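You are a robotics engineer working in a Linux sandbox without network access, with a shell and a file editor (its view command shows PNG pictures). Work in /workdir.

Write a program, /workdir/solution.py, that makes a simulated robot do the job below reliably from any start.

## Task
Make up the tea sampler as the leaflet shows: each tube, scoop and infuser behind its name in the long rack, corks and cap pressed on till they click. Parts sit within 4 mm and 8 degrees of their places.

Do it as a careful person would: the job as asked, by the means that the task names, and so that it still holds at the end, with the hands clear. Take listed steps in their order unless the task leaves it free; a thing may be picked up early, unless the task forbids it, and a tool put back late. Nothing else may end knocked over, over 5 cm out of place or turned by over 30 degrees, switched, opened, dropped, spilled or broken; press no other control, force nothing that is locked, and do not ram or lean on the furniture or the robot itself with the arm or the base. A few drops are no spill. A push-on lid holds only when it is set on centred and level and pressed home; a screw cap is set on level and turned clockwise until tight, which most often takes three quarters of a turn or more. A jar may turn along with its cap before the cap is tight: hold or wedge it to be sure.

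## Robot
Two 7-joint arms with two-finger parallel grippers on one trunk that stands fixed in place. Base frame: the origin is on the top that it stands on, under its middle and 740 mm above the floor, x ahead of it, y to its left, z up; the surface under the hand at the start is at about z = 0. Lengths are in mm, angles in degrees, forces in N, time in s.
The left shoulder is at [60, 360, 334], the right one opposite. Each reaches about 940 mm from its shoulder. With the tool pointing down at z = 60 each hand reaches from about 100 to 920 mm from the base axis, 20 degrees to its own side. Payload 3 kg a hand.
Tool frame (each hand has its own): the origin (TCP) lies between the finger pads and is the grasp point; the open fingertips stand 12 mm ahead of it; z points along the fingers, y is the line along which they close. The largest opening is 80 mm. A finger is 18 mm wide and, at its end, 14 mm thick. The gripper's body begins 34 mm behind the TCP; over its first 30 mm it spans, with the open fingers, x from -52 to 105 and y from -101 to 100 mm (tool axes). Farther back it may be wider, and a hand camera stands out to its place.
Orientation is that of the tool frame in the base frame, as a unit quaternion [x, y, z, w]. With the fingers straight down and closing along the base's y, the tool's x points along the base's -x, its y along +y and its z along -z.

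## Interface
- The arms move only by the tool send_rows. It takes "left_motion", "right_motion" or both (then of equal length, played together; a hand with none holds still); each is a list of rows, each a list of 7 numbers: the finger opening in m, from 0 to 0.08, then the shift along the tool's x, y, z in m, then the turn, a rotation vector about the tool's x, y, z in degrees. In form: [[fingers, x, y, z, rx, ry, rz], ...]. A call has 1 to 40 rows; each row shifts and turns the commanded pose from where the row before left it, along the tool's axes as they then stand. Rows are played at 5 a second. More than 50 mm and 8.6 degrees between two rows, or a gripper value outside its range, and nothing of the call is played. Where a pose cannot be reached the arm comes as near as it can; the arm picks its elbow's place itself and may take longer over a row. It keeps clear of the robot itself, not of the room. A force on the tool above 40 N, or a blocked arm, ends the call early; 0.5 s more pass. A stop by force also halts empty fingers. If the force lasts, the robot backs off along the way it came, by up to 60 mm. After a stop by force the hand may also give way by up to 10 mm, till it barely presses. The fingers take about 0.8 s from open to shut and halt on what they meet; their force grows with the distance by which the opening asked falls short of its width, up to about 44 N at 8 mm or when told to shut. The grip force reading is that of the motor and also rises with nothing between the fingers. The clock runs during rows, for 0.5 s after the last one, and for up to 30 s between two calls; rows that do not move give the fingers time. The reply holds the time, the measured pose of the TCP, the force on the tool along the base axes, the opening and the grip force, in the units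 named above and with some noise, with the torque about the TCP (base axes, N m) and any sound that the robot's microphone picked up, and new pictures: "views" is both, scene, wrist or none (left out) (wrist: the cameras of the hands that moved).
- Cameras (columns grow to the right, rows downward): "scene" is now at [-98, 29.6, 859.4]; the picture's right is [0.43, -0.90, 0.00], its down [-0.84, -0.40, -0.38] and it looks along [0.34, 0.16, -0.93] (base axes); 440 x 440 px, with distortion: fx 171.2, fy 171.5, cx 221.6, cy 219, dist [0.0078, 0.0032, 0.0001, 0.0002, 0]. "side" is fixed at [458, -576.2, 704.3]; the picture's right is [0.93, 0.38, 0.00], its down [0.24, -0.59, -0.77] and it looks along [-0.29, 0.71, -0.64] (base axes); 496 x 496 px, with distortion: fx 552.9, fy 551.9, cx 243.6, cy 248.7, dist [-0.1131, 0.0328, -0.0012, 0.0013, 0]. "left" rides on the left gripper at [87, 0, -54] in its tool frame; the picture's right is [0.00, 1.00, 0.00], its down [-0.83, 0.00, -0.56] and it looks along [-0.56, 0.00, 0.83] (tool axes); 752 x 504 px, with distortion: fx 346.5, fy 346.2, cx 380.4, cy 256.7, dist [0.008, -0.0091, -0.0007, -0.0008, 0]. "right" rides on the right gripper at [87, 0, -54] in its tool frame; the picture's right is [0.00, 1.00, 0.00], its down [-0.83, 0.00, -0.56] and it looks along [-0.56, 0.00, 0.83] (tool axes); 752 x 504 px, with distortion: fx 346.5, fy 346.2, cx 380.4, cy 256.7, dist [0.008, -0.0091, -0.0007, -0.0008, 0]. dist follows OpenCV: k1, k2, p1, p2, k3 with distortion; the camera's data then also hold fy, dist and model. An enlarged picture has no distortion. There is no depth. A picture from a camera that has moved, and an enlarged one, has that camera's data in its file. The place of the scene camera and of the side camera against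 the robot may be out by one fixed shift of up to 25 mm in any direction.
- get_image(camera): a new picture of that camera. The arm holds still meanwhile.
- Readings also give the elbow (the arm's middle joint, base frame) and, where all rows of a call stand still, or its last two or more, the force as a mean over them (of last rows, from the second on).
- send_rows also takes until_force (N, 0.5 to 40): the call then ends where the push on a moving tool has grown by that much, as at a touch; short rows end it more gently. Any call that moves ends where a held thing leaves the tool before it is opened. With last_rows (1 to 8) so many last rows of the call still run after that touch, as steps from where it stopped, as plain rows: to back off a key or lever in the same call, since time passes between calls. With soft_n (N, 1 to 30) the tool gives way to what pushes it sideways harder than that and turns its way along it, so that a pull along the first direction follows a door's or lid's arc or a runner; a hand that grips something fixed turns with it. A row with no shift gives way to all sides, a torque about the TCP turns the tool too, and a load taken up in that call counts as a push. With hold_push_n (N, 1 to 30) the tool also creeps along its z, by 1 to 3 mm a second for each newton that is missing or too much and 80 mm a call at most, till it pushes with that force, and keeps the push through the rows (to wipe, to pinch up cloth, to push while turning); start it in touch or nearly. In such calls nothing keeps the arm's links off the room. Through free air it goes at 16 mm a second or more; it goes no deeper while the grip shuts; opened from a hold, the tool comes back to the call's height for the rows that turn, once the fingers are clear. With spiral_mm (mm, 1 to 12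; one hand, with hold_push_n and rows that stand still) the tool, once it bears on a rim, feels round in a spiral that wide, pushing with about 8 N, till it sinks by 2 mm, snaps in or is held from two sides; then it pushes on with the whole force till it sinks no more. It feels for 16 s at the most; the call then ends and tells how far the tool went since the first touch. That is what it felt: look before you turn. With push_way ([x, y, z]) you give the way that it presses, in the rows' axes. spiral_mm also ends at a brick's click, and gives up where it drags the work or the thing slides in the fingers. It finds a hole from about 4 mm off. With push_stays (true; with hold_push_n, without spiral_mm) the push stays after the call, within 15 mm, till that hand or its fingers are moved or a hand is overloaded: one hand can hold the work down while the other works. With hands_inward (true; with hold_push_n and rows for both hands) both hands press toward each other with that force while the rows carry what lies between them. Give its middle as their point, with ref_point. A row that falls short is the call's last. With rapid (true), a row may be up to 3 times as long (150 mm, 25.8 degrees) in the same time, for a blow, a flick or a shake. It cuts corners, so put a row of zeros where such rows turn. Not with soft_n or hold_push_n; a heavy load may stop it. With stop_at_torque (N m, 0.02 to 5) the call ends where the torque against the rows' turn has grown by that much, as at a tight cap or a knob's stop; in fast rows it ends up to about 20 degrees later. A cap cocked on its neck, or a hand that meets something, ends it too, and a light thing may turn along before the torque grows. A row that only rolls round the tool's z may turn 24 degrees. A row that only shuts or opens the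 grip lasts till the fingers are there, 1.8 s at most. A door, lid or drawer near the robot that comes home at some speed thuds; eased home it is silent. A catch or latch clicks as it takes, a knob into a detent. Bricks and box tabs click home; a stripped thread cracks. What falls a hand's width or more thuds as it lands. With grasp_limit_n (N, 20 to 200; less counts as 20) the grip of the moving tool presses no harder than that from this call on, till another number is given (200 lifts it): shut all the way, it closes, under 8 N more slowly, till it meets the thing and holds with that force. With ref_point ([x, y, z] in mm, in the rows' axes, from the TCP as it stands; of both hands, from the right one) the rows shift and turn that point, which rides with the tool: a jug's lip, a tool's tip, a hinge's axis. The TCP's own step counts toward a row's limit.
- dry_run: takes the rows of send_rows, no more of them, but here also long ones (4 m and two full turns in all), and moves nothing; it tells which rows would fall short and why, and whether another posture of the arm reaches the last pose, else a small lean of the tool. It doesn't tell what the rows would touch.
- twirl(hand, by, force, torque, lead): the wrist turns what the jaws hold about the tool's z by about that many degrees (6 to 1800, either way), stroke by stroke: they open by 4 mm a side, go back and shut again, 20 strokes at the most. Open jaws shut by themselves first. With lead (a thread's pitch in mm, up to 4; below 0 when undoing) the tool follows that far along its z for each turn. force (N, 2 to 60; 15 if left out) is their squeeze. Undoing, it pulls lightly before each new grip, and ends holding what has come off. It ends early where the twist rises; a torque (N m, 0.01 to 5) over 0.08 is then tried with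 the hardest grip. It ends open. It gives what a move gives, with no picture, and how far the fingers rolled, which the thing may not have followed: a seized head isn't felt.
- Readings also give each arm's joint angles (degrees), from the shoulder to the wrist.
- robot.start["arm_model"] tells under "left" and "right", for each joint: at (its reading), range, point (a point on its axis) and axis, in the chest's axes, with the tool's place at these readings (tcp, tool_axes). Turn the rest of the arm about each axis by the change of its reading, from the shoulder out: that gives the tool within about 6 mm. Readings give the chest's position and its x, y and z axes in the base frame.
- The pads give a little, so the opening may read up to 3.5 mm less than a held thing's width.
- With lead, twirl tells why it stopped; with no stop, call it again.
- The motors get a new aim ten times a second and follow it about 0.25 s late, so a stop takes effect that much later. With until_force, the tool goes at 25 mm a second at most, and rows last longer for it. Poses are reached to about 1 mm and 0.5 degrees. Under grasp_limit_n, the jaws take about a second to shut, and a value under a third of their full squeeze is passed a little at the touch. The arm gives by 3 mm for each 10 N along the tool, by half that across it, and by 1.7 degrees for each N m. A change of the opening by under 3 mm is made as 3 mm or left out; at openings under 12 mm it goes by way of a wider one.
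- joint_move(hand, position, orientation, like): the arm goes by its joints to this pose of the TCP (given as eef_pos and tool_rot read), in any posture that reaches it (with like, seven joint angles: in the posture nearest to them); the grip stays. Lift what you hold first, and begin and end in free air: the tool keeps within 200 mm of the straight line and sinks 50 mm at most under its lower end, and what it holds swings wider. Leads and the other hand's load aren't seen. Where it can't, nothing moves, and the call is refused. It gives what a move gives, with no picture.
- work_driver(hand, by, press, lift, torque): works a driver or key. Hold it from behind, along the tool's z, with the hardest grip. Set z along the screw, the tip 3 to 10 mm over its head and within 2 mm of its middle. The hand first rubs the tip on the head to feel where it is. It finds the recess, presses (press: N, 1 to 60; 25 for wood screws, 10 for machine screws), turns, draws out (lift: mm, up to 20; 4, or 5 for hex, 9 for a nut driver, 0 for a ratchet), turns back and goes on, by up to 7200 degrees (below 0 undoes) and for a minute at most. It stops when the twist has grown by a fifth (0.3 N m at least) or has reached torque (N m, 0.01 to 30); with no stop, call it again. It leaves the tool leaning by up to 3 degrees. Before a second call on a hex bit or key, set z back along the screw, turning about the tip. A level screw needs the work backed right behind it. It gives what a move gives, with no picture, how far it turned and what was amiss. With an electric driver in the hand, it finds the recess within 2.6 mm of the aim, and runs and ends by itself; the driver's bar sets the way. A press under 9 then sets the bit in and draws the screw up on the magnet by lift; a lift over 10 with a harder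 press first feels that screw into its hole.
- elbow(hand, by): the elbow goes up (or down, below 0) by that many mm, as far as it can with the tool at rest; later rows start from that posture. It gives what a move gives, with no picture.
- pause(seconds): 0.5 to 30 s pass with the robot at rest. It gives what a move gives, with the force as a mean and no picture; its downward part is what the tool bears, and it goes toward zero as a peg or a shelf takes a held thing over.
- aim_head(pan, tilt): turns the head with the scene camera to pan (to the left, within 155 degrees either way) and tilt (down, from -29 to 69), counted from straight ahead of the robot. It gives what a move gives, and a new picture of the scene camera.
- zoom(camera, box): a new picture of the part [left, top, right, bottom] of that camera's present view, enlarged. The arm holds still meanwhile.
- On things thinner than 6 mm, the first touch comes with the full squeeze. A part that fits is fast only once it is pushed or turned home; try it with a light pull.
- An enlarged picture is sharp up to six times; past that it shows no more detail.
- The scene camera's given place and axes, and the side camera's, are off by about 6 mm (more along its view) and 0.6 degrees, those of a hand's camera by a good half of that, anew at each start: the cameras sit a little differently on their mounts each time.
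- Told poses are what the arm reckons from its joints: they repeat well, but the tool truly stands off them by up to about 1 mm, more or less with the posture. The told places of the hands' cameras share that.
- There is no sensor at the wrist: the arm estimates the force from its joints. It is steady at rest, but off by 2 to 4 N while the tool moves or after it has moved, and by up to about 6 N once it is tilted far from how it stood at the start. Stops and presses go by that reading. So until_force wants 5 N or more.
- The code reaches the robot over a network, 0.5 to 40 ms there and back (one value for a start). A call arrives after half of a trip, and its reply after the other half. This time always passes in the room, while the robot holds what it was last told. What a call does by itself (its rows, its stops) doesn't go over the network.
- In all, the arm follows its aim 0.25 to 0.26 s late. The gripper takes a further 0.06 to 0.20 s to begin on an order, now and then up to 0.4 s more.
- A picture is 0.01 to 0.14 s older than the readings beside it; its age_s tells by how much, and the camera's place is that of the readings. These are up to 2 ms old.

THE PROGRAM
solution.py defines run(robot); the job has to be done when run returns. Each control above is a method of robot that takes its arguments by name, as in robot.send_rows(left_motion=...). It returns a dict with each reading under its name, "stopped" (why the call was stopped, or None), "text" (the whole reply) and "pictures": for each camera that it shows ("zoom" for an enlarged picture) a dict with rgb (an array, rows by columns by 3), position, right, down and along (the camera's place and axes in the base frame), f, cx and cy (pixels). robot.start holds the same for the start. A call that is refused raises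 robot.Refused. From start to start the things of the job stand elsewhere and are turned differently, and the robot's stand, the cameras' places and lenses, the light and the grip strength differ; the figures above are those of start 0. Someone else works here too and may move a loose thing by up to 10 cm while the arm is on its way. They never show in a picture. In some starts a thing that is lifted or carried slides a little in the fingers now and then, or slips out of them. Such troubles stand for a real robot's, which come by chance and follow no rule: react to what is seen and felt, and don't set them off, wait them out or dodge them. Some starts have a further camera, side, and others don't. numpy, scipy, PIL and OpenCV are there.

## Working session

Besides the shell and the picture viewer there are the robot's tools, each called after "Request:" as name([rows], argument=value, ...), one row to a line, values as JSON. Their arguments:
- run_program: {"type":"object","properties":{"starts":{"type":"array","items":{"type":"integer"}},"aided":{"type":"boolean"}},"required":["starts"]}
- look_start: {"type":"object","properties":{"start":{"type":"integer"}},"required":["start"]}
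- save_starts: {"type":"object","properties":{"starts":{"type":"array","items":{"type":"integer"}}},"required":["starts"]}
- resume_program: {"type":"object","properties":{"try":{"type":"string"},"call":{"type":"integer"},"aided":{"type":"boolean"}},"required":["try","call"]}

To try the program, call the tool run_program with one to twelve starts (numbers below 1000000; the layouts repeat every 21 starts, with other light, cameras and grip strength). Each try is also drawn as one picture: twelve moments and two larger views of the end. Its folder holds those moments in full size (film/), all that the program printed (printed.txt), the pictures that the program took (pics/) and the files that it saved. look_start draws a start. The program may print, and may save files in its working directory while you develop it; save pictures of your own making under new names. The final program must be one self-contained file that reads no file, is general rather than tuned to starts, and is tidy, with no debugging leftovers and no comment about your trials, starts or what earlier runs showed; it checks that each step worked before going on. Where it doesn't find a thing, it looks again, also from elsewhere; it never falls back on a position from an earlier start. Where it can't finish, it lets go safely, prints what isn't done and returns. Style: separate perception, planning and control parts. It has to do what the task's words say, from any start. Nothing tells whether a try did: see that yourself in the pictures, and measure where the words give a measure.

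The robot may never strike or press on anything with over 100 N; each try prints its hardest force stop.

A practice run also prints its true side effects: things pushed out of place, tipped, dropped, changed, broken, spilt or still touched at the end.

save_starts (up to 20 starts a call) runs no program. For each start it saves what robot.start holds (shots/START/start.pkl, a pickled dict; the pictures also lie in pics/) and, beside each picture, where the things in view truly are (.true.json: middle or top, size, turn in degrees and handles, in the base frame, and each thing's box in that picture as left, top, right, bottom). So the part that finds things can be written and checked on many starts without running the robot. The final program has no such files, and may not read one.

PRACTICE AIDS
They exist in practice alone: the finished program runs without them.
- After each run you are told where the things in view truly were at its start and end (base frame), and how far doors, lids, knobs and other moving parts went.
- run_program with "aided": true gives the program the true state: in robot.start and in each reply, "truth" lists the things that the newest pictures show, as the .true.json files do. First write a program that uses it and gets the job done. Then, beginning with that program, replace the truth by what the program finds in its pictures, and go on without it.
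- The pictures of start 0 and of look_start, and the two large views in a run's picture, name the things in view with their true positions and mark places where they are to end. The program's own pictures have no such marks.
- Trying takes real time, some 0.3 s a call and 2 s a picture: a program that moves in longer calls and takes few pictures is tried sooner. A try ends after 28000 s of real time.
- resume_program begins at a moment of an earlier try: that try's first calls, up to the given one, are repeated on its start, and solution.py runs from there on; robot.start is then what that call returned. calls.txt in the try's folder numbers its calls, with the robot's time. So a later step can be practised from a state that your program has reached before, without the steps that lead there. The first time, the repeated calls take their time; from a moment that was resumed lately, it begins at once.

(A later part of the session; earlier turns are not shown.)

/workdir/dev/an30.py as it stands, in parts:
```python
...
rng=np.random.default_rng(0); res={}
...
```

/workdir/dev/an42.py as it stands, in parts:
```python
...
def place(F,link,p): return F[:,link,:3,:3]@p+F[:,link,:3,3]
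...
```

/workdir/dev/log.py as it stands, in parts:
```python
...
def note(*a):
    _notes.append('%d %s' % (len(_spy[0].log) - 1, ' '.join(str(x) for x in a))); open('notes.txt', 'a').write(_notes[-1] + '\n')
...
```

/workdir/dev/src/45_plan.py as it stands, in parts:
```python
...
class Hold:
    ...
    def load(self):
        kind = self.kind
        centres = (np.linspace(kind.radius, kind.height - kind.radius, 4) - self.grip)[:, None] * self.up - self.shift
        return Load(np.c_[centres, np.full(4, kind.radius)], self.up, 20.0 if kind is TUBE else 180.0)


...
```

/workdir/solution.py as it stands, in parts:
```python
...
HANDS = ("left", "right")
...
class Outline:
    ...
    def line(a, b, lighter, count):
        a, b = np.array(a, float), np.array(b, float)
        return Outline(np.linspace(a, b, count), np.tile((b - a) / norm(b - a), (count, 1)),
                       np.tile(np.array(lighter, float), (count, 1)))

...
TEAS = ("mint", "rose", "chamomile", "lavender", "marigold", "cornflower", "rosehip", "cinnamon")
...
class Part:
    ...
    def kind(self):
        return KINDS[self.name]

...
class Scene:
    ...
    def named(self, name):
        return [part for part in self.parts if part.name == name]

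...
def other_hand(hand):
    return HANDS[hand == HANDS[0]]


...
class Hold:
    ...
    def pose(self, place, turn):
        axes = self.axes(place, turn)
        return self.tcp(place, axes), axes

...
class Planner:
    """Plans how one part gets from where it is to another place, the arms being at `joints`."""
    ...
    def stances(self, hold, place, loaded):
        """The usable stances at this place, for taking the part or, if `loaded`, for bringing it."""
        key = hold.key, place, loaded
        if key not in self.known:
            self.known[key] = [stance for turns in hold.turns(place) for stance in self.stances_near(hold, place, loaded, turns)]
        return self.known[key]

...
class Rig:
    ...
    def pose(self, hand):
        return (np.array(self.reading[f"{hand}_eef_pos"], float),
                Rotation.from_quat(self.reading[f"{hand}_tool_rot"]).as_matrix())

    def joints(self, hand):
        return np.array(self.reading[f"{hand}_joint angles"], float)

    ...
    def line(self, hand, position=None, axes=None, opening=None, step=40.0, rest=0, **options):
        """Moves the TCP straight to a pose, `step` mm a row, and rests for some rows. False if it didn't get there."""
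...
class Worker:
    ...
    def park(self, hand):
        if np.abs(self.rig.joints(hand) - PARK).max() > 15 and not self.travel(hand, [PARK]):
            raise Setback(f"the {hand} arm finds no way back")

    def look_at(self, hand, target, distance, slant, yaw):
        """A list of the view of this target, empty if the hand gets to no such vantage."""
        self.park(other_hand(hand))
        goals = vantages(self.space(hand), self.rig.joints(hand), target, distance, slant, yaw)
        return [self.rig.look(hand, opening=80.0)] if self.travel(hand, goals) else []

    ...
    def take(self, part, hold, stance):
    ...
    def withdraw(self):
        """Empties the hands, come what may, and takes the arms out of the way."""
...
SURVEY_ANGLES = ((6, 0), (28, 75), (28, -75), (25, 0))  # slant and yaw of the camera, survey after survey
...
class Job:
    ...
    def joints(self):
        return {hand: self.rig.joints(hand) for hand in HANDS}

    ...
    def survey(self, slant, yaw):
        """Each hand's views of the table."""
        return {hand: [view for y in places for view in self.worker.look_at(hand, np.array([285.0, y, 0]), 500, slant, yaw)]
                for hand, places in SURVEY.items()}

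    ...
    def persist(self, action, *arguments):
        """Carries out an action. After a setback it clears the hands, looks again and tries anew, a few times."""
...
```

View /workdir/v/a.png

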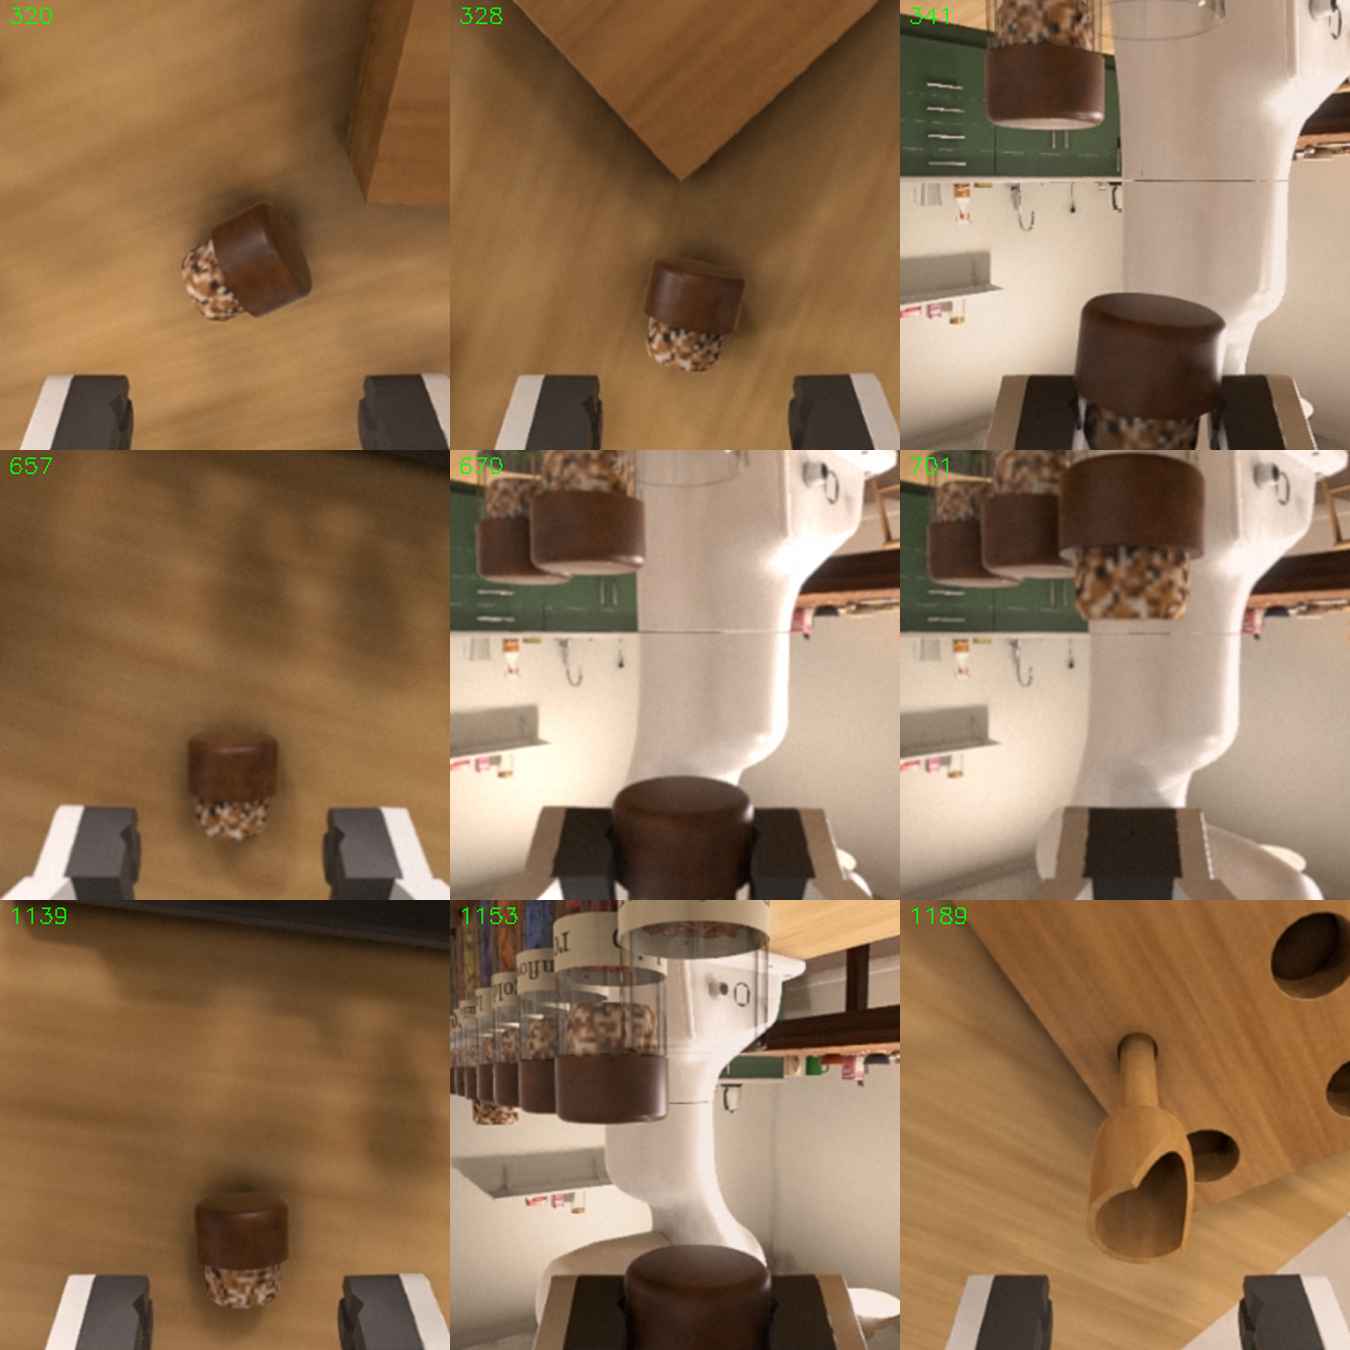

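```bash
cd /workdir; cat dev/src/10_view.py dev/src/15_shapes.py; python3 - <<'E'
import pickle
log=pickle.load(open('runs/022_start96/log.pkl','rb'))
for i in (320,657,1139):
    print([e for e in log[i][2].get('truth',[]) if 'cork' in e['name'] and e.get('tilt',0)>5])
E
```

```text
# ======================================================================== perception: pictures and outlines

CAMERA_PLACE = np.array([87.0, 0.0, -53.6])  # of a hand's camera, in the tool frame
CAMERA_AXES = np.array([[0, 1, 0], [-0.8265, 0, -0.5629], [-0.5629, 0, 0.8265]]).T
CAMERA_SLANT = 34.3


class View:
    """A hand camera's picture, taken with the TCP at `tcp`.

    `mount` (shift and turn in the camera's axes) tells how the camera sits off its nominal place.
    """

    def __init__(self, picture, tcp, opening, mount):
        self.rgb = picture["rgb"].astype(np.float32)
        axes = np.stack([picture["right"], picture["down"], picture["along"]], 1)
        self.told_axes = Rotation.from_matrix(axes).as_matrix()
        self.tcp, self.tool_axes = tcp, self.told_axes @ CAMERA_AXES.T
        self.told_position = tcp + self.tool_axes @ CAMERA_PLACE
        self.focal = np.array([picture["f"], picture.get("fy", picture["f"])], float)
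        self.centre = np.array([picture["cx"], picture["cy"]], float)
        self.dist = np.array(picture.get("dist", np.zeros(5)), float)
        self.size = np.array(self.rgb.shape[1::-1])
        self.grey, self.white = self.rgb.mean(2), self.rgb.min(2)
        self.warmth, self.yellow = self.rgb @ np.float32([1, 0, -1]), self.rgb @ np.float32([-1.36, 4, -2.64])
        self.set_mount(mount)
        self.free = np.ones(self.grey.shape, np.uint8)  # zero where the fingers are in the way
        for part in finger_parts(opening):
            pixels = self.project(part @ self.tool_axes.T + tcp).astype(np.int32)
            cv2.fillConvexPoly(self.free, cv2.convexHull(pixels), 0)
        self.free = cv2.erode(self.free, np.ones((5, 5))).astype(np.float32)

    def set_mount(self, mount):
        self.position = self.told_position + self.told_axes @ mount[:3]
        self.axes = self.told_axes @ turn_by(mount[3:])

    def project(self, points):
        """Pixels of points; those behind the camera or far outside its field land far off the picture."""
        local = (points - self.position) @ self.axes
        depth = np.maximum(local[..., 2], 1e-3)
        x, y = np.clip(local[..., 0] / depth, -2, 2), np.clip(local[..., 1] / depth, -2, 2)
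        k1, k2, p1, p2, k3 = self.dist
        r2 = x * x + y * y
        held = np.minimum(r2, 3.0)
        gain = 1 + held * (k1 + held * (k2 + held * k3))
        bent = np.stack([x * gain + 2 * p1 * x * y + p2 * (r2 + 2 * x * x),
                         y * gain + p1 * (r2 + 2 * y * y) + 2 * p2 * x * y], -1)
        return bent * self.focal + self.centre

    def shows(self, pixels, border=2.0):
        return ((pixels >= border) & (pixels <= self.size - 1 - border)).all(-1) & (sample(self.free, pixels) > 0.5)

    def scale(self, point):
        """Pixels to a mm at this point."""
        return self.focal[0] / max((point - self.position) @ self.axes[:, 2], 1.0)

    def colours(self, points):
        """The colours at these points, and which of them the picture shows."""
        pixels = self.project(points)
        return sample(self.rgb, pixels), self.shows(pixels)

    def plan(self, grid, z):
        """The picture as a plan of the level z: colours, and where it is shown."""
        return self.colours(np.concatenate([grid, np.full(grid.shape[:2] + (1,), z)], -1))

    @cached_property
    def wood(self):
        """The tint of the table in this picture."""
        colours, shown = self.plan(grid_of(np.array([[0, -450], [430, 450]]), 8.0), 0.0)
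        return np.median(tint(colours[shown] if shown.any() else self.rgb.reshape(-1, 3)), 0)


def tint(colours):
    """Red and blue against green, on a log scale: the same in light and shade."""
    level = np.log(colours + 8)
    return level[..., ::2] - level[..., 1:2]


def grid_of(area, pitch):
    return np.stack(np.meshgrid(*[np.arange(a, b, pitch) for a, b in area.T], indexing="ij"), -1)


def in_sight(eyes, points, screens):
    """Which points can be seen from their eyes, past these blocks."""
    way = eyes - points
    rays = points[..., None, :] + np.arange(3.0, 170, 4)[:, None] * (way / norm(way)[..., None])[..., None, :]
    return least_distance(rays, screens) > 0


def sample(image, pixels):
    flat = pixels.reshape(-1, 2).astype(np.float32)
    padded = np.pad(flat, ((0, 256 - len(flat) % 256), (0, 0))).reshape(-1, 256, 2)
    values = cv2.remap(image, padded, None, cv2.INTER_LINEAR, borderMode=cv2.BORDER_REPLICATE)
    return values.reshape((-1,) + image.shape[2:])[:len(flat)].reshape(pixels.shape[:-1] + image.shape[2:])


def ring(radius, z, count=36):
    angle = np.linspace(0, 2 * np.pi, count, endpoint=False)
    return np.stack([radius * np.cos(angle), radius * np.sin(angle), np.full(count, float(z))], 1)


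@dataclass
class Outline:
    """Points on a thing's edges, each with the edge's direction and the way to its lighter side (zero: it has none)."""
    points: np.ndarray
    along: np.ndarray
    lighter: np.ndarray

    @staticmethod
    def circle(centre, radius, count=36, dark_inside=True):
        out = ring(1.0, 0, count)
        return Outline(centre + radius * out, np.cross(UP, out), out if dark_inside else -out)

    @staticmethod
    def line(a, b, lighter, count):
        a, b = np.array(a, float), np.array(b, float)
        return Outline(np.linspace(a, b, count), np.tile((b - a) / norm(b - a), (count, 1)),
                       np.tile(np.array(lighter, float), (count, 1)))

    @staticmethod
    def join(outlines):
        return Outline(*(np.concatenate([getattr(o, name) for o in outlines]) for name in ("points", "along", "lighter")))

    def where(self, keep):
        return Outline(self.points[keep], self.along[keep], self.lighter[keep])

    def placed(self, position, axes):
        return Outline(self.points @ axes.T + position, self.along @ axes.T, self.lighter @ axes.T)


def find_edges(view, outline, reach, image=None):
    """For each outline point the nearest strong edge across it: pixel, normal, step in brightness (-1: not shown)."""
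    pixels = view.project(outline.points)
    along = view.project(outline.points + 0.1 * outline.along) - pixels
    along /= np.maximum(norm(along), 1e-9)[:, None]
    normal = along[:, ::-1] * [1, -1]
    normal *= np.sign(dot(normal, view.project(outline.points + 0.1 * outline.lighter) - pixels))[:, None]
    offsets = np.arange(-np.ceil(reach) - 3, np.ceil(reach) + 3.1, 0.5)
    spots = pixels[:, None, None] + offsets[:, None, None] * normal[:, None, None] \
        + np.array([-1.0, 0, 1])[:, None] * along[:, None, None]
    profile = sample(view.grey if image is None else image, spots).mean(2)
    slope = 5 * ndimage.gaussian_filter1d(profile, 2.0, axis=1, order=1)
    peak = (slope >= np.roll(slope, 1, 1)) & (slope > np.roll(slope, -1, 1)) & (np.abs(offsets) <= reach)
    best = (np.where(peak, slope, 0) * np.exp(-0.5 * (offsets / reach) ** 2)).argmax(1).clip(1, len(offsets) - 2)
    rows = np.arange(len(best))
    before, top, after = slope[rows, best - 1], slope[rows, best], slope[rows, best + 1]
    shift = offsets[best] + 0.25 * (after - before) / np.maximum(2 * top - before - after, 1e-6)
    step = np.where(view.shows(pixels, 4) & outline.lighter.any(1), np.where(peak[rows, best], top, 0).clip(0), -1)
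    return pixels + np.where(step > 0, shift, 0)[:, None] * normal, normal, step


@dataclass
class Fit:
    values: np.ndarray
    support: float  # the share of the shown outline that lies on clear edges


def fit_outline(views, model, guess, spread, reaches, image="grey", faint=3.0):
    """Adjusts `guess` till the outline `model(values, view)` lies on the pictures' edges.

    `spread` is how far each value may be off; `reaches` are the search widths in pixels, round by round.
    """
    guess, spread = np.array(guess, float), np.array(spread, float)
    values = guess.copy()
    for reach in reaches:
        edges = [find_edges(view, model(values, view), reach, getattr(view, image)) for view in views]
        steps = np.concatenate([step for _, _, step in edges])
        clear = steps > faint

        def misfit(x):
            return np.concatenate([dot(view.project(model(x, view).points) - pixels, normal)
                                   for view, (pixels, normal, _) in zip(views, edges)])

        off = misfit(values)
        slope = np.stack([(misfit(values + 0.01 * unit) - off) / 0.01 for unit in np.eye(len(values))], 1)
        change = np.zeros(len(values))
        for width in np.geomspace(reach, reach / 2.5 if reach > 2 else 0.4, 6):
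            weight = clear / (1 + ((off + slope @ change) / width) ** 2) ** 2 / max(width, 1.0) ** 2
            change = np.linalg.solve(slope.T * weight @ slope + np.diag(spread ** -2.0),
                                     (guess - values) / spread ** 2 - slope.T * weight @ off)
        values = values + change
    on_edge = np.sum(clear & (np.abs(off + slope @ change) < max(reaches[-1] / 2, 1.0)))
    return Fit(values, on_edge / max(np.sum(steps >= 0), len(steps) / (2 * len(views)), 1))


# ======================================================================== perception: the things' shapes

TEAS = ("mint", "rose", "chamomile", "lavender", "marigold", "cornflower", "rosehip", "cinnamon")
RACK_TOP, RACK_FLOOR, STAND_TOP, STAND_FLOOR = 42.0, 12.0, 25.0, 6.0
HOLES = {"scoop": (-163.0, 6.5), **{tea: (36.0 * i - 126, 13.5) for i, tea in enumerate(TEAS)},
         "infuser": (163.0, 9.5)}  # place along the rack and radius
BAND_RADIUS, BAND_LOW, BAND_HIGH = 13.3, 70.2, 81.8
# Radius and height of the corners of a stopper's head and plug.
CORK_HEAD = np.array([(10.5, 12.0), (12.4, 13.0), (13.2, 15.0), (13.2, 24.5), (12.9, 25.7), (12.0, 26.7), (10.7, 27.0)])
CORK_PLUG = np.array([(9.7, 0.0), (10.75, 1.2), (10.75, 24.0)])
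CAP_HEAD = np.array([(9.7, 9.0), (10.5, 10.0), (10.5, 23.5), (10.1, 24.8), (9.2, 25.7), (8.0, 26.0)])
CAP_PLUG = np.array([(6.3, 0.0), (7.0, 1.0), (7.0, 24.0)])


def pad_outline():
    """The dark pads of the open fingers, in the tool frame."""
    lines = []
    for s in (-1, 1):
        lines += [Outline.line([9, s * 49.5, -2.5], [9, s * 49.5, 8], [0, s, 0], 12),
                  Outline.line([7, s * 48.6, -5.3], [-7, s * 48.6, -5.3], [0, s, 0], 12),
                  Outline.line([9, s * 41.5, 9.7], [9, s * 47.5, 9.7], [0, 0, 1], 6),
                  Outline.line([-9, s * 41.5, -5.15], [-9, s * 46, -5.15], [0, 0, -1], 4),
                  Outline.line([-9, s * 40.3, -3.5], [-9, s * 40.3, -1], [0, -s, 0], 3)]
    return Outline.join(lines)


def holes_outline(names, count=20):
    """The rims of these holes, in the rack's frame."""
    return Outline.join([Outline.circle(np.array([HOLES[name][0], 0, RACK_TOP]), HOLES[name][1] - 0.1, count)
                         for name in names])


def facing(eye, radius):
    """Bearing of the eye from an upright cylinder, and the half angle of the side that it sees, in radians."""
    return np.arctan2(eye[1], eye[0]), np.arccos(min(radius / max(norm(eye[:2]), 1e-6), 1.0))


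def arc(radius, z, angles, lighter):
    """Part of a level circle; `lighter` is (outward, upward)."""
    out = np.stack([np.cos(angles), np.sin(angles), 0 * angles], 1)
    return Outline(radius * out + z * UP, np.cross(UP, out), lighter[0] * out + lighter[1] * UP)


def flanks(eye, radius, low, high, count, dark_inside=True):
    """The two sides of an upright cylinder as seen from `eye`."""
    bearing, half = facing(eye, radius)
    lines = []
    for angle in (bearing - half, bearing + half):
        out = np.array([np.cos(angle), np.sin(angle), 0])
        lines.append(Outline.line(radius * out + low * UP, radius * out + high * UP, out if dark_inside else -out, count))
    return Outline.join(lines)


def band_outline(eye):
    """A tube's white paper band, in the tube's frame."""
    bearing, half = facing(eye, BAND_RADIUS)
    angles = bearing + 0.93 * half * np.linspace(-1, 1, 21)
    return Outline.join([arc(BAND_RADIUS, BAND_LOW, angles, (0, 1)), arc(BAND_RADIUS, BAND_HIGH, angles, (0, -1)),
                         flanks(eye, BAND_RADIUS, BAND_LOW + 1.5, BAND_HIGH - 1.5, 6, dark_inside=False)])


def silhouette(eye, profile, centre, count=48):
    """The edge of a dark, convex, turned body as seen from `eye`, at even angles about a point inside it."""
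    depth = norm(eye - centre)
    sight = (eye - centre) / depth
    aside = np.cross(sight, UP) + [0, 1e-9, 0]
    plane = np.array([aside, np.cross(sight, aside)]) / norm(aside)
    body = np.concatenate([ring(radius, z, 48) for radius, z in profile]) - centre
    flat = body @ plane.T * (depth / (depth - body @ sight))[:, None]
    rays, normals = ring(1, 0, count)[:, :2], ring(1, 0, 180)[:, :2]
    lengths = (flat @ normals.T).max(0) / np.maximum(rays @ normals.T, 1e-6)
    out = normals[lengths.argmin(1)] @ plane
    return Outline(centre + lengths.min(1)[:, None] * rays @ plane, np.cross(sight, out), out)


def stopper_outline(head, plug, dark_plug):
    """The outline of a stopper's dark head and of what shows of its plug, in the stopper's frame."""
    def outline(eye):
        centre = 17.0 * UP
        wide, narrow = silhouette(eye, head, centre), silhouette(eye, plug, centre)
        beyond = norm(narrow.points - centre) > norm(wide.points - centre)
        wide.points[beyond], wide.along[beyond], wide.lighter[beyond] = (
            narrow.points[beyond], narrow.along[beyond], narrow.lighter[beyond] * dark_plug)
        return wide
    return outline


def looks_in(eye, height):
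    """Whether the eye is high enough to see into an opening at this height."""
    return eye[2] - height > 0.4 * norm(eye[:2])


def scoop_outline(eye):
    """The edge of the scoop's dark hollow, in the scoop's frame: its mouth faces x. It shows only from above."""
    out = ring(1.0, 0, 48)
    points = 11.35 * out
    points[:, 2] = np.minimum(118.3 - 2.5 * points[:, 0], 108.0)
    along = np.roll(points, -1, 0) - np.roll(points, 1, 0)
    return Outline(points, along / norm(along)[:, None], out * looks_in(eye, 108))


def infuser_outline(eye):
    """The edge of the infuser's dark bore, in the infuser's frame."""
    rim = Outline.circle(100 * UP, 7.5)
    return replace(rim, lighter=rim.lighter * looks_in(eye, 100))


def seen_from(view, shape, position, axes):
    """The outline `shape(eye)` of a thing with this pose."""
    return shape((view.position - position) @ axes).placed(position, axes)


def calibrate(views, rack_pose):
    """How a hand's camera sits on its mount, from the open fingers' pads and several views of the empty rack.

    The fit's values are the mount, the rack's pose, and small shifts for what the arm reckons amiss.
    """
    pads, holes = pad_outline(), holes_outline(TEAS, 12)
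    fingers = copy.copy(views[0])
    fingers.grey = np.median([view.grey for view in views], 0).astype(np.float32)
    fingers.free = np.ones_like(fingers.free)
    on_fingers = Outline.join([pads] * 3).placed(fingers.tcp, fingers.tool_axes)

    def pads_only(values, view):
        view.set_mount(values)
        return on_fingers

    spread = [4, 4, 7, 0.3, 0.3, 0.3]
    mount = max((fit_outline([fingers], pads_only, [*shift, 0, 0, 0], spread, (14, 8, 4, 2), faint=6)
                 for shift in itertools.product((0, -3.5, 3.5, -7, 7), (0, -3.5, 3.5, -7, 7), (0, -7, 7))),
                key=lambda fit: fit.support).values

    def model(values, view):
        view.set_mount(values[:6])
        if view is fingers:
            return on_fingers
        wobble = values[10:].reshape(-1, 3)[views.index(view)]
        return holes.placed(at_height(values[6:8], values[9]) + wobble, turn_z(values[8]))

    fit = fit_outline([fingers] + views, model, np.r_[mount, rack_pose, np.zeros(1 + 3 * len(views))],
                      spread + [10, 10, 3, 0.7] + [0.4] * 3 * len(views), (12, 9, 6, 4, 3, 2, 2))
    for view in views:
        view.set_mount(fit.values[:6])
    return fit


def right_way_round(views, pose):
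    """The rack's pose with its x towards the wider end hole."""
    ends = holes_outline(("scoop", "infuser"), 30)
    fits = [fit_outline(views, lambda values, view: ends.placed(at_height(values, 0), turn_z(values[2])),
                        np.add(pose, [0, 0, turn]), [0.3, 0.3, 0.1], (2, 2)) for turn in (0, 180)]
    note("way round", [round(fit.support, 2) for fit in fits])
    return np.array([pose[0], pose[1], wrap(pose[2] + 180 * (fits[1].support > fits[0].support))])


[]
[{'name': 'cork stopper', 'centre': [364.0, 342.0, 14.0], 'size': [27.0, 27.0, 27.0], 'yaw': -69.0, 'tilt': 90, 'foot_top_z': [-5.0, 32.0]}]
[{'name': 'cork stopper', 'centre': [406.0, 0.0, 14.0], 'size': [27.0, 27.0, 27.0], 'yaw': -80.0, 'tilt': 90, 'foot_top_z': [-3.0, 30.0]}]
```

```bash
cd /workdir && cat dev/build.sh && cat > dev/drop.py <<'E'


def _job(robot):
    job=Job(robot); g=job.rig; w=job.worker; sc=job.scene; rng=np.random.default_rng(int(abs(g.pose('left')[0][1])*10))
    for h in HANDS:
        p=g.pose(h)[0]; g.line(h,np.array([min(p[0],500),p[1],380]))
    job.persist(job.find_everything)
    _pk.dump(sc,open('scene0.pkl','wb')) if False else None
    truth={}
    def keep():
        for n,k,r,t in robot.log[-12:]:
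            pass
    parts=[p for p in sc.parts if p.kind.plug and not p.place.lying]+[sc.named(n)[0] for n in rng.choice(TEAS,2,replace=False)]+[sc.named(rng.choice(['scoop','infuser']))[0]]
    for part in parts:
        P=Planner(sc,part,job.joints()); found=None
        for holds in list(P.holds(part.place,False,False))[:5]:
            for hold in holds:
                for s in P.stances(hold,part.place,False):
                    if s.mark>.5: found=hold,s
            if found: break
        if not found: continue
        hold,s=found
        try:
            w.park(other_hand(hold.hand)); w.take(part,hold,s)
            p=g.aim[hold.hand][0]; g.line(hold.hand,p+[rng.normal()*6,rng.normal()*6,-rng.uniform(0,60)]); g.line(hold.hand,p,opening=hold.opening+10,step=15); w.held=None
            note('DROP',part.name,part.place.foot.round())
        except Setback as e: note('SETBACK',e); w.withdraw()
    robot.tag='survey'; job.survey(*SURVEY_ANGLES[0])
    seen={}
    for n,k,r,t in robot.log:
        if t=='survey':
            for e in r.get('truth') or []:
                if 'cork' in e['name'] or e.get('tilt',0)>10: seen[tuple(np.round(np.array(e['centre'])/15))]=e
    robot.tag='survey2'; job.survey(*SURVEY_ANGLES[1])
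    for i,e in enumerate(seen.values()):
        print(e['name'],e['centre'],e['yaw'],e.get('tilt')); c=np.array(e['centre']); robot.tag='close%d'%i
        if c[2]>0:
            for yaw in (50,-50): w.look_at(HANDS[int(c[1]<0)],c,260,20,yaw)
    w.withdraw()
_run=_job
E
cat dev/src/*.py dev/log.py dev/drop.py > solution.py
```

```text
#!/bin/bash
cd /workdir && cat dev/src/*.py dev/log.py > solution.py && python3 -m pyflakes solution.py 2>/dev/null; python3 -c "import ast;ast.parse(open('/workdir/solution.py').read())"
```

Request:
run_program(starts=[1,2,3,5,9,10,11,14], aided=true)

```text
start 1: the program ran to its end; ended at 489 s after 258 calls; force stops 0; side effects: none; picture: runs/023_start1/film.png
truly, at the start (base frame, mm): sampler rack middle [266.0, 0.0, 21.0], turned -90.0 degrees; mint tube middle [314.0, -340.0, 56.0], turned -103.0 degrees; rose tube middle [309.0, 265.0, 56.0], turned -89.0 degrees; chamomile tube middle [392.0, -382.0, 56.0], turned -79.0 degrees; lavender tube middle [330.0, 379.0, 56.0], turned -115.0 degrees; marigold tube middle [326.0, -397.0, 56.0], turned -55.0 degrees; cornflower tube middle [397.0, 367.0, 56.0], turned -91.0 degrees; rosehip tube middle [320.0, 322.0, 56.0], turned -104.0 degrees; cinnamon tube middle [302.0, -283.0, 56.0], turned -94.0 degrees; tea scoop middle [387.0, 310.0, 60.0], turned -101.0 degrees; stick infuser middle [380.0, -326.0, 56.0], turned -78.0 degrees; cork stopper middle [227.0, 302.0, 14.0], turned -173.0 degrees; cork stopper middle [467.0, 384.0, 14.0], turned 87.0 degrees; cork stopper middle [394.0, 151.0, 14.0], turned -130.0 degrees; cork stopper middle [80.0, 136.0, 14.0], turned 129.0 degrees; cork stopper middle [146.0, 147.0, 14.0], turned 110.0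 degrees
truly, at the end (base frame, mm): sampler rack middle [266.0, 0.0, 21.0], turned -90.0 degrees; mint tube middle [314.0, -340.0, 56.0], turned -103.0 degrees; rose tube middle [309.0, 265.0, 56.0], turned -89.0 degrees; chamomile tube middle [731.0, -376.0, 13.0], turned -173.0 degrees; lavender tube middle [330.0, 379.0, 56.0], turned -115.0 degrees; marigold tube middle [326.0, -397.0, 56.0], turned -55.0 degrees; cornflower tube middle [397.0, 367.0, 56.0], turned -91.0 degrees; rosehip tube middle [343.0, 316.0, 59.0], turned -92.0 degrees; cinnamon tube middle [302.0, -283.0, 56.0], turned -94.0 degrees; tea scoop middle [394.0, 308.0, 60.0], turned -104.0 degrees; stick infuser middle [380.0, -326.0, 56.0], turned -78.0 degrees; cork stopper middle [227.0, 302.0, 14.0], turned -173.0 degrees; cork stopper middle [471.0, 385.0, 14.0], turned 87.0 degrees; cork stopper middle [398.0, 153.0, 14.0], turned -130.0 degrees; cork stopper middle [133.0, 237.0, 14.0], turned -36.0 degrees; cork stopper middle [144.0, 152.0, 14.0], turned 110.0 degrees
chamomile tube [731.0, -376.0, 13.0] -173.0 90
rosehip tube [343.0, 316.0, 59.0] -92.0 38
tea scoop [394.0, 308.0, 60.0] -104.0 11
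cork stopper [227.0, 302.0, 14.0] -173.0 0
cork stopper [471.0, 385.0, 14.0] 87.0 0
cork stopper [398.0, 153.0, 14.0] -130.0 0
cork stopper [133.0, 237.0, 14.0] -36.0 90
cork stopper [144.0, 152.0, 14.0] 110.0 0

start 2: the program ran to its end; ended at 504 s after 276 calls; force stops 0; side effects: none; picture: runs/023_start2/film.png
truly, at the start (base frame, mm): sampler rack middle [308.0, 224.0, 21.0], turned -87.0 degrees; mint tube middle [273.0, -127.0, 56.0], turned -123.0 degrees; rose tube middle [334.0, 486.0, 56.0], turned -82.0 degrees; chamomile tube middle [332.0, -193.0, 56.0], turned -99.0 degrees; lavender tube middle [343.0, 602.0, 56.0], turned -108.0 degrees; marigold tube middle [265.0, -184.0, 56.0], turned -75.0 degrees; cornflower tube middle [411.0, 597.0, 56.0], turned -84.0 degrees; rosehip tube middle [338.0, 544.0, 56.0], turned -97.0 degrees; cinnamon tube middle [280.0, -69.0, 56.0], turned -114.0 degrees; tea scoop middle [406.0, 539.0, 60.0], turned -94.0 degrees; stick infuser middle [340.0, -136.0, 56.0], turned -98.0 degrees; cork stopper middle [153.0, 448.0, 14.0], turned -68.0 degrees; cork stopper middle [173.0, 193.0, 14.0], turned 37.0 degrees; cork stopper middle [399.0, 270.0, 14.0], turned 31.0 degrees; cork stopper middle [418.0, 187.0, 14.0], turned 15.0 degrees; cork stopper middle [177.0, 88.0, 14.0], turned -143.0 degrees
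truly, at the end (base frame, mm): sampler rack middle [308.0, 224.0, 21.0], turned -87.0 degrees; mint tube middle [273.0, -127.0, 56.0], turned -123.0 degrees; rose tube middle [334.0, 486.0, 56.0], turned -82.0 degrees; chamomile tube middle [331.0, -197.0, 57.0], turned -98.0 degrees; lavender tube middle [343.0, 602.0, 56.0], turned -108.0 degrees; marigold tube middle [265.0, -184.0, 56.0], turned -75.0 degrees; cornflower tube middle [410.0, 597.0, 56.0], turned -84.0 degrees; rosehip tube middle [366.0, 544.0, 53.0], turned -101.0 degrees; cinnamon tube middle [280.0, -69.0, 56.0], turned -114.0 degrees; tea scoop middle [416.0, 538.0, 60.0], turned -109.0 degrees; stick infuser middle [341.0, -157.0, 61.0], turned -88.0 degrees; cork stopper middle [153.0, 448.0, 14.0], turned -68.0 degrees; cork stopper middle [173.0, 193.0, 14.0], turned 37.0 degrees; cork stopper middle [399.0, 270.0, 14.0], turned 31.0 degrees; cork stopper middle [419.0, 190.0, 14.0], turned 16.0 degrees; cork stopper middle [164.0, 71.0, 14.0], turned 153.0 degrees
rosehip tube [366.0, 544.0, 53.0] -101.0 52
tea scoop [416.0, 538.0, 60.0] -109.0 13
stick infuser [341.0, -157.0, 61.0] -88.0 31
cork stopper [153.0, 448.0, 14.0] -68.0 0
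cork stopper [173.0, 193.0, 14.0] 37.0 0
cork stopper [399.0, 270.0, 14.0] 31.0 0
cork stopper [419.0, 190.0, 14.0] 16.0 0
cork stopper [164.0, 71.0, 14.0] 153.0 90

start 3: the program ran to its end; ended at 453 s after 277 calls; force stops 0; side effects: none; picture: runs/023_start3/film.png
truly, at the start (base frame, mm): sampler rack middle [260.0, 320.0, 21.0], turned -90.0 degrees; mint tube middle [280.0, -14.0, 56.0], turned -115.0 degrees; rose tube middle [164.0, 587.0, 56.0], turned -68.0 degrees; chamomile tube middle [348.0, -72.0, 56.0], turned -91.0 degrees; lavender tube middle [143.0, 701.0, 56.0], turned -94.0 degrees; marigold tube middle [280.0, -72.0, 56.0], turned -67.0 degrees; cornflower tube middle [210.0, 713.0, 56.0], turned -70.0 degrees; rosehip tube middle [154.0, 644.0, 56.0], turned -83.0 degrees; cinnamon tube middle [280.0, 44.0, 56.0], turned -106.0 degrees; tea scoop middle [221.0, 656.0, 60.0], turned -80.0 degrees; stick infuser middle [348.0, -14.0, 56.0], turned -90.0 degrees; cork stopper middle [529.0, 556.0, 14.0], turned 165.0 degrees; cork stopper middle [380.0, 111.0, 14.0], turned 141.0 degrees; cork stopper middle [421.0, 190.0, 14.0], turned 129.0 degrees; cork stopper middle [417.0, 521.0, 14.0], turned 150.0 degrees; cork stopper middle [88.0, 79.0, 14.0], turned 91.0 degrees
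truly, at the end (base frame, mm): sampler rack middle [260.0, 320.0, 21.0], turned -90.0 degrees; mint tube middle [280.0, -14.0, 56.0], turned -115.0 degrees; rose tube middle [164.0, 587.0, 56.0], turned -68.0 degrees; chamomile tube middle [348.0, -72.0, 56.0], turned -91.0 degrees; lavender tube middle [143.0, 701.0, 56.0], turned -94.0 degrees; marigold tube middle [282.0, -73.0, 56.0], turned -64.0 degrees; cornflower tube middle [210.0, 713.0, 56.0], turned -70.0 degrees; rosehip tube middle [154.0, 644.0, 56.0], turned -83.0 degrees; cinnamon tube middle [281.0, 44.0, 56.0], turned -105.0 degrees; tea scoop middle [221.0, 656.0, 60.0], turned -80.0 degrees; stick infuser middle [366.0, 28.0, 35.0], turned -1.0 degrees; cork stopper middle [528.0, 557.0, 14.0], turned 165.0 degrees; cork stopper middle [377.0, 109.0, 14.0], turned 141.0 degrees; cork stopper middle [395.0, 202.0, 14.0], turned 50.0 degrees; cork stopper middle [425.0, 515.0, 14.0], turned 150.0 degrees; cork stopper middle [98.0, 80.0, 14.0], turned 91.0 degrees
stick infuser [366.0, 28.0, 35.0] -1.0 90
cork stopper [528.0, 557.0, 14.0] 165.0 0
cork stopper [377.0, 109.0, 14.0] 141.0 0
cork stopper [395.0, 202.0, 14.0] 50.0 90
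cork stopper [425.0, 515.0, 14.0] 150.0 0
cork stopper [98.0, 80.0, 14.0] 91.0 0

start 5: the program ran to its end; ended at 473 s after 285 calls; force stops 0; side effects: none; picture: runs/023_start5/film.png
truly, at the start (base frame, mm): sampler rack middle [247.0, 76.0, 21.0], turned -87.0 degrees; mint tube middle [337.0, -226.0, 56.0], turned -111.0 degrees; rose tube middle [267.0, 363.0, 56.0], turned -89.0 degrees; chamomile tube middle [409.0, -279.0, 56.0], turned -87.0 degrees; lavender tube middle [289.0, 477.0, 56.0], turned -115.0 degrees; marigold tube middle [341.0, -284.0, 56.0], turned -63.0 degrees; cornflower tube middle [356.0, 464.0, 56.0], turned -91.0 degrees; rosehip tube middle [278.0, 420.0, 56.0], turned -104.0 degrees; cinnamon tube middle [333.0, -168.0, 56.0], turned -102.0 degrees; tea scoop middle [345.0, 407.0, 60.0], turned -101.0 degrees; stick infuser middle [405.0, -221.0, 56.0], turned -86.0 degrees; cork stopper middle [422.0, 312.0, 14.0], turned -169.0 degrees; cork stopper middle [353.0, 160.0, 14.0], turned -166.0 degrees; cork stopper middle [348.0, 52.0, 14.0], turned 9.0 degrees; cork stopper middle [91.0, 73.0, 14.0], turned -40.0 degrees; cork stopper middle [425.0, 186.0, 14.0], turned 115.0 degrees
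truly, at the end (base frame, mm): sampler rack middle [247.0, 76.0, 21.0], turned -87.0 degrees; mint tube middle [330.0, -226.0, 57.0], turned -110.0 degrees; rose tube middle [268.0, 363.0, 56.0], turned -90.0 degrees; chamomile tube middle [409.0, -279.0, 56.0], turned -87.0 degrees; lavender tube middle [289.0, 477.0, 56.0], turned -115.0 degrees; marigold tube middle [341.0, -284.0, 56.0], turned -63.0 degrees; cornflower tube middle [356.0, 464.0, 56.0], turned -91.0 degrees; rosehip tube middle [278.0, 420.0, 56.0], turned -104.0 degrees; cinnamon tube middle [333.0, -169.0, 56.0], turned -101.0 degrees; tea scoop middle [345.0, 407.0, 60.0], turned -101.0 degrees; stick infuser middle [377.0, -225.0, 58.0], turned -94.0 degrees; cork stopper middle [414.0, 282.0, 14.0], turned 127.0 degrees; cork stopper middle [354.0, 161.0, 14.0], turned -166.0 degrees; cork stopper middle [373.0, 66.0, 14.0], turned -72.0 degrees; cork stopper middle [90.0, 66.0, 14.0], turned -40.0 degrees; cork stopper middle [425.0, 186.0, 14.0], turned 115.0 degrees
mint tube [330.0, -226.0, 57.0] -110.0 12
stick infuser [377.0, -225.0, 58.0] -94.0 43
cork stopper [414.0, 282.0, 14.0] 127.0 90
cork stopper [354.0, 161.0, 14.0] -166.0 0
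cork stopper [373.0, 66.0, 14.0] -72.0 90
cork stopper [90.0, 66.0, 14.0] -40.0 0
cork stopper [425.0, 186.0, 14.0] 115.0 0

start 9: the program ran to its end; ended at 480 s after 265 calls; force stops 0; side effects: none; picture: runs/023_start9/film.png
truly, at the start (base frame, mm): sampler rack middle [269.0, 232.0, 21.0], turned -88.0 degrees; mint tube middle [264.0, -98.0, 56.0], turned -111.0 degrees; rose tube middle [153.0, 516.0, 56.0], turned -77.0 degrees; chamomile tube middle [336.0, -150.0, 56.0], turned -87.0 degrees; lavender tube middle [150.0, 632.0, 56.0], turned -103.0 degrees; marigold tube middle [268.0, -155.0, 56.0], turned -63.0 degrees; cornflower tube middle [218.0, 634.0, 56.0], turned -79.0 degrees; rosehip tube middle [152.0, 574.0, 56.0], turned -92.0 degrees; cinnamon tube middle [260.0, -40.0, 56.0], turned -102.0 degrees; tea scoop middle [220.0, 576.0, 60.0], turned -89.0 degrees; stick infuser middle [332.0, -93.0, 56.0], turned -86.0 degrees; cork stopper middle [422.0, 240.0, 14.0], turned 86.0 degrees; cork stopper middle [416.0, 436.0, 14.0], turned -143.0 degrees; cork stopper middle [149.0, 228.0, 14.0], turned -90.0 degrees; cork stopper middle [147.0, 164.0, 14.0], turned -31.0 degrees; cork stopper middle [45.0, 78.0, 14.0], turned 134.0 degrees
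truly, at the end (base frame, mm): sampler rack middle [269.0, 232.0, 21.0], turned -88.0 degrees; mint tube middle [264.0, -98.0, 56.0], turned -111.0 degrees; rose tube middle [153.0, 516.0, 56.0], turned -77.0 degrees; chamomile tube middle [336.0, -150.0, 56.0], turned -87.0 degrees; lavender tube middle [150.0, 632.0, 56.0], turned -103.0 degrees; marigold tube middle [268.0, -155.0, 56.0], turned -63.0 degrees; cornflower tube middle [218.0, 634.0, 56.0], turned -79.0 degrees; rosehip tube middle [177.0, 578.0, 57.0], turned -91.0 degrees; cinnamon tube middle [260.0, -40.0, 56.0], turned -102.0 degrees; tea scoop middle [228.0, 576.0, 60.0], turned -93.0 degrees; stick infuser middle [340.0, -91.0, 56.0], turned -75.0 degrees; cork stopper middle [396.0, 220.0, 14.0], turned 124.0 degrees; cork stopper middle [438.0, 448.0, 14.0], turned 132.0 degrees; cork stopper middle [149.0, 228.0, 14.0], turned -90.0 degrees; cork stopper middle [147.0, 164.0, 14.0], turned -31.0 degrees; cork stopper middle [45.0, 78.0, 14.0], turned 134.0 degrees
rosehip tube [177.0, 578.0, 57.0] -91.0 43
tea scoop [228.0, 576.0, 60.0] -93.0 11
stick infuser [340.0, -91.0, 56.0] -75.0 12
cork stopper [396.0, 220.0, 14.0] 124.0 90
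cork stopper [438.0, 448.0, 14.0] 132.0 90
cork stopper [149.0, 228.0, 14.0] -90.0 0
cork stopper [147.0, 164.0, 14.0] -31.0 0
cork stopper [45.0, 78.0, 14.0] 134.0 0

start 10: the program ran to its end; ended at 530 s after 267 calls; force stops 0; side effects: none; picture: runs/023_start10/film.png
truly, at the start (base frame, mm): sampler rack middle [288.0, -20.0, 21.0], turned -80.0 degrees; mint tube middle [314.0, -372.0, 56.0], turned -117.0 degrees; rose tube middle [252.0, 241.0, 56.0], turned -77.0 degrees; chamomile tube middle [379.0, -433.0, 56.0], turned -93.0 degrees; lavender tube middle [249.0, 357.0, 56.0], turned -103.0 degrees; marigold tube middle [311.0, -430.0, 56.0], turned -69.0 degrees; cornflower tube middle [317.0, 359.0, 56.0], turned -79.0 degrees; rosehip tube middle [251.0, 299.0, 56.0], turned -92.0 degrees; cinnamon tube middle [316.0, -314.0, 56.0], turned -108.0 degrees; tea scoop middle [319.0, 301.0, 60.0], turned -89.0 degrees; stick infuser middle [382.0, -375.0, 56.0], turned -92.0 degrees; cork stopper middle [144.0, 236.0, 14.0], turned 83.0 degrees; cork stopper middle [126.0, 181.0, 14.0], turned 156.0 degrees; cork stopper middle [99.0, -54.0, 14.0], turned -99.0 degrees; cork stopper middle [489.0, -274.0, 14.0], turned 23.0 degrees; cork stopper middle [107.0, -122.0, 14.0], turned -12.0 degrees
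truly, at the end (base frame, mm): sampler rack middle [288.0, -20.0, 21.0], turned -80.0 degrees; mint tube middle [314.0, -372.0, 56.0], turned -117.0 degrees; rose tube middle [252.0, 241.0, 56.0], turned -80.0 degrees; chamomile tube middle [379.0, -433.0, 56.0], turned -93.0 degrees; lavender tube middle [249.0, 357.0, 56.0], turned -103.0 degrees; marigold tube middle [311.0, -460.0, 49.0], turned -39.0 degrees; cornflower tube middle [317.0, 359.0, 56.0], turned -79.0 degrees; rosehip tube middle [251.0, 299.0, 56.0], turned -92.0 degrees; cinnamon tube middle [316.0, -314.0, 56.0], turned -108.0 degrees; tea scoop middle [319.0, 301.0, 60.0], turned -89.0 degrees; stick infuser middle [382.0, -375.0, 56.0], turned -92.0 degrees; cork stopper middle [144.0, 236.0, 14.0], turned 83.0 degrees; cork stopper middle [125.0, 181.0, 14.0], turned 155.0 degrees; cork stopper middle [81.0, -73.0, 14.0], turned -44.0 degrees; cork stopper middle [534.0, -274.0, 14.0], turned 168.0 degrees; cork stopper middle [140.0, -75.0, 14.0], turned -80.0 degrees
marigold tube [311.0, -460.0, 49.0] -39.0 62
cork stopper [144.0, 236.0, 14.0] 83.0 0
cork stopper [125.0, 181.0, 14.0] 155.0 0
cork stopper [81.0, -73.0, 14.0] -44.0 90
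cork stopper [534.0, -274.0, 14.0] 168.0 180
cork stopper [140.0, -75.0, 14.0] -80.0 90

start 11: the program ran to its end; ended at 486 s after 292 calls; force stops 0; side effects: none; picture: runs/023_start11/film.png
truly, at the start (base frame, mm): sampler rack middle [246.0, 319.0, 21.0], turned -93.0 degrees; mint tube middle [294.0, 7.0, 56.0], turned -116.0 degrees; rose tube middle [241.0, 610.0, 56.0], turned -80.0 degrees; chamomile tube middle [361.0, -52.0, 56.0], turned -92.0 degrees; lavender tube middle [245.0, 726.0, 56.0], turned -106.0 degrees; marigold tube middle [293.0, -51.0, 56.0], turned -68.0 degrees; cornflower tube middle [313.0, 724.0, 56.0], turned -82.0 degrees; rosehip tube middle [243.0, 668.0, 56.0], turned -95.0 degrees; cinnamon tube middle [295.0, 65.0, 56.0], turned -107.0 degrees; tea scoop middle [311.0, 666.0, 60.0], turned -92.0 degrees; stick infuser middle [362.0, 6.0, 56.0], turned -91.0 degrees; cork stopper middle [356.0, 532.0, 14.0], turned 32.0 degrees; cork stopper middle [361.0, 300.0, 14.0], turned -22.0 degrees; cork stopper middle [433.0, 401.0, 14.0], turned 69.0 degrees; cork stopper middle [492.0, 10.0, 14.0], turned 178.0 degrees; cork stopper middle [444.0, 491.0, 14.0], turned -50.0 degrees
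truly, at the end (base frame, mm): sampler rack middle [246.0, 319.0, 21.0], turned -93.0 degrees; mint tube middle [294.0, 7.0, 56.0], turned -116.0 degrees; rose tube middle [241.0, 610.0, 56.0], turned -80.0 degrees; chamomile tube middle [361.0, -52.0, 56.0], turned -92.0 degrees; lavender tube middle [236.0, 725.0, 57.0], turned -103.0 degrees; marigold tube middle [293.0, -51.0, 56.0], turned -68.0 degrees; cornflower tube middle [287.0, 725.0, 56.0], turned -84.0 degrees; rosehip tube middle [271.0, 669.0, 53.0], turned -99.0 degrees; cinnamon tube middle [295.0, 65.0, 56.0], turned -107.0 degrees; tea scoop middle [320.0, 665.0, 60.0], turned -107.0 degrees; stick infuser middle [362.0, 6.0, 56.0], turned -91.0 degrees; cork stopper middle [375.0, 552.0, 14.0], turned -51.0 degrees; cork stopper middle [361.0, 300.0, 14.0], turned -22.0 degrees; cork stopper middle [451.0, 410.0, 13.0], turned 83.0 degrees; cork stopper middle [439.0, -1.0, 14.0], turned 38.0 degrees; cork stopper middle [457.0, 526.0, 14.0], turned -67.0 degrees
lavender tube [236.0, 725.0, 57.0] -103.0 14
cornflower tube [287.0, 725.0, 56.0] -84.0 44
rosehip tube [271.0, 669.0, 53.0] -99.0 51
tea scoop [320.0, 665.0, 60.0] -107.0 12
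cork stopper [375.0, 552.0, 14.0] -51.0 90
cork stopper [361.0, 300.0, 14.0] -22.0 0
cork stopper [451.0, 410.0, 13.0] 83.0 74
cork stopper [439.0, -1.0, 14.0] 38.0 180
cork stopper [457.0, 526.0, 14.0] -67.0 90

start 14: the program ran to its end; ended at 482 s after 281 calls; force stops 0; side effects: none; picture: runs/023_start14/film.png
truly, at the start (base frame, mm): sampler rack middle [298.0, 27.0, 21.0], turned -100.0 degrees; mint tube middle [235.0, -337.0, 56.0], turned -115.0 degrees; rose tube middle [233.0, 297.0, 56.0], turned -88.0 degrees; chamomile tube middle [303.0, -395.0, 56.0], turned -91.0 degrees; lavender tube middle [254.0, 411.0, 56.0], turned -114.0 degrees; marigold tube middle [235.0, -395.0, 56.0], turned -67.0 degrees; cornflower tube middle [321.0, 399.0, 56.0], turned -90.0 degrees; rosehip tube middle [244.0, 354.0, 56.0], turned -103.0 degrees; cinnamon tube middle [235.0, -279.0, 56.0], turned -106.0 degrees; tea scoop middle [311.0, 342.0, 60.0], turned -100.0 degrees; stick infuser middle [303.0, -337.0, 56.0], turned -90.0 degrees; cork stopper middle [395.0, 462.0, 14.0], turned 45.0 degrees; cork stopper middle [147.0, 30.0, 14.0], turned -14.0 degrees; cork stopper middle [421.0, 99.0, 14.0], turned 131.0 degrees; cork stopper middle [455.0, 341.0, 14.0], turned 60.0 degrees; cork stopper middle [398.0, -222.0, 14.0], turned 119.0 degrees
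truly, at the end (base frame, mm): sampler rack middle [298.0, 27.0, 21.0], turned -100.0 degrees; mint tube middle [235.0, -337.0, 56.0], turned -115.0 degrees; rose tube middle [233.0, 293.0, 57.0], turned -88.0 degrees; chamomile tube middle [303.0, -395.0, 56.0], turned -91.0 degrees; lavender tube middle [254.0, 411.0, 56.0], turned -114.0 degrees; marigold tube middle [235.0, -395.0, 56.0], turned -67.0 degrees; cornflower tube middle [321.0, 399.0, 56.0], turned -90.0 degrees; rosehip tube middle [241.0, 337.0, 61.0], turned -113.0 degrees; cinnamon tube middle [235.0, -279.0, 56.0], turned -106.0 degrees; tea scoop middle [341.0, 339.0, 30.0], turned -92.0 degrees; stick infuser middle [303.0, -337.0, 56.0], turned -90.0 degrees; cork stopper middle [400.0, 461.0, 14.0], turned 42.0 degrees; cork stopper middle [143.0, 27.0, 14.0], turned -14.0 degrees; cork stopper middle [442.0, 182.0, 14.0], turned -151.0 degrees; cork stopper middle [458.0, 350.0, 14.0], turned 61.0 degrees; cork stopper middle [408.0, -222.0, 14.0], turned 118.0 degrees
rosehip tube [241.0, 337.0, 61.0] -113.0 26
tea scoop [341.0, 339.0, 30.0] -92.0 109
cork stopper [400.0, 461.0, 14.0] 42.0 0
cork stopper [143.0, 27.0, 14.0] -14.0 0
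cork stopper [442.0, 182.0, 14.0] -151.0 180
cork stopper [458.0, 350.0, 14.0] 61.0 0
cork stopper [408.0, -222.0, 14.0] 118.0 0
```

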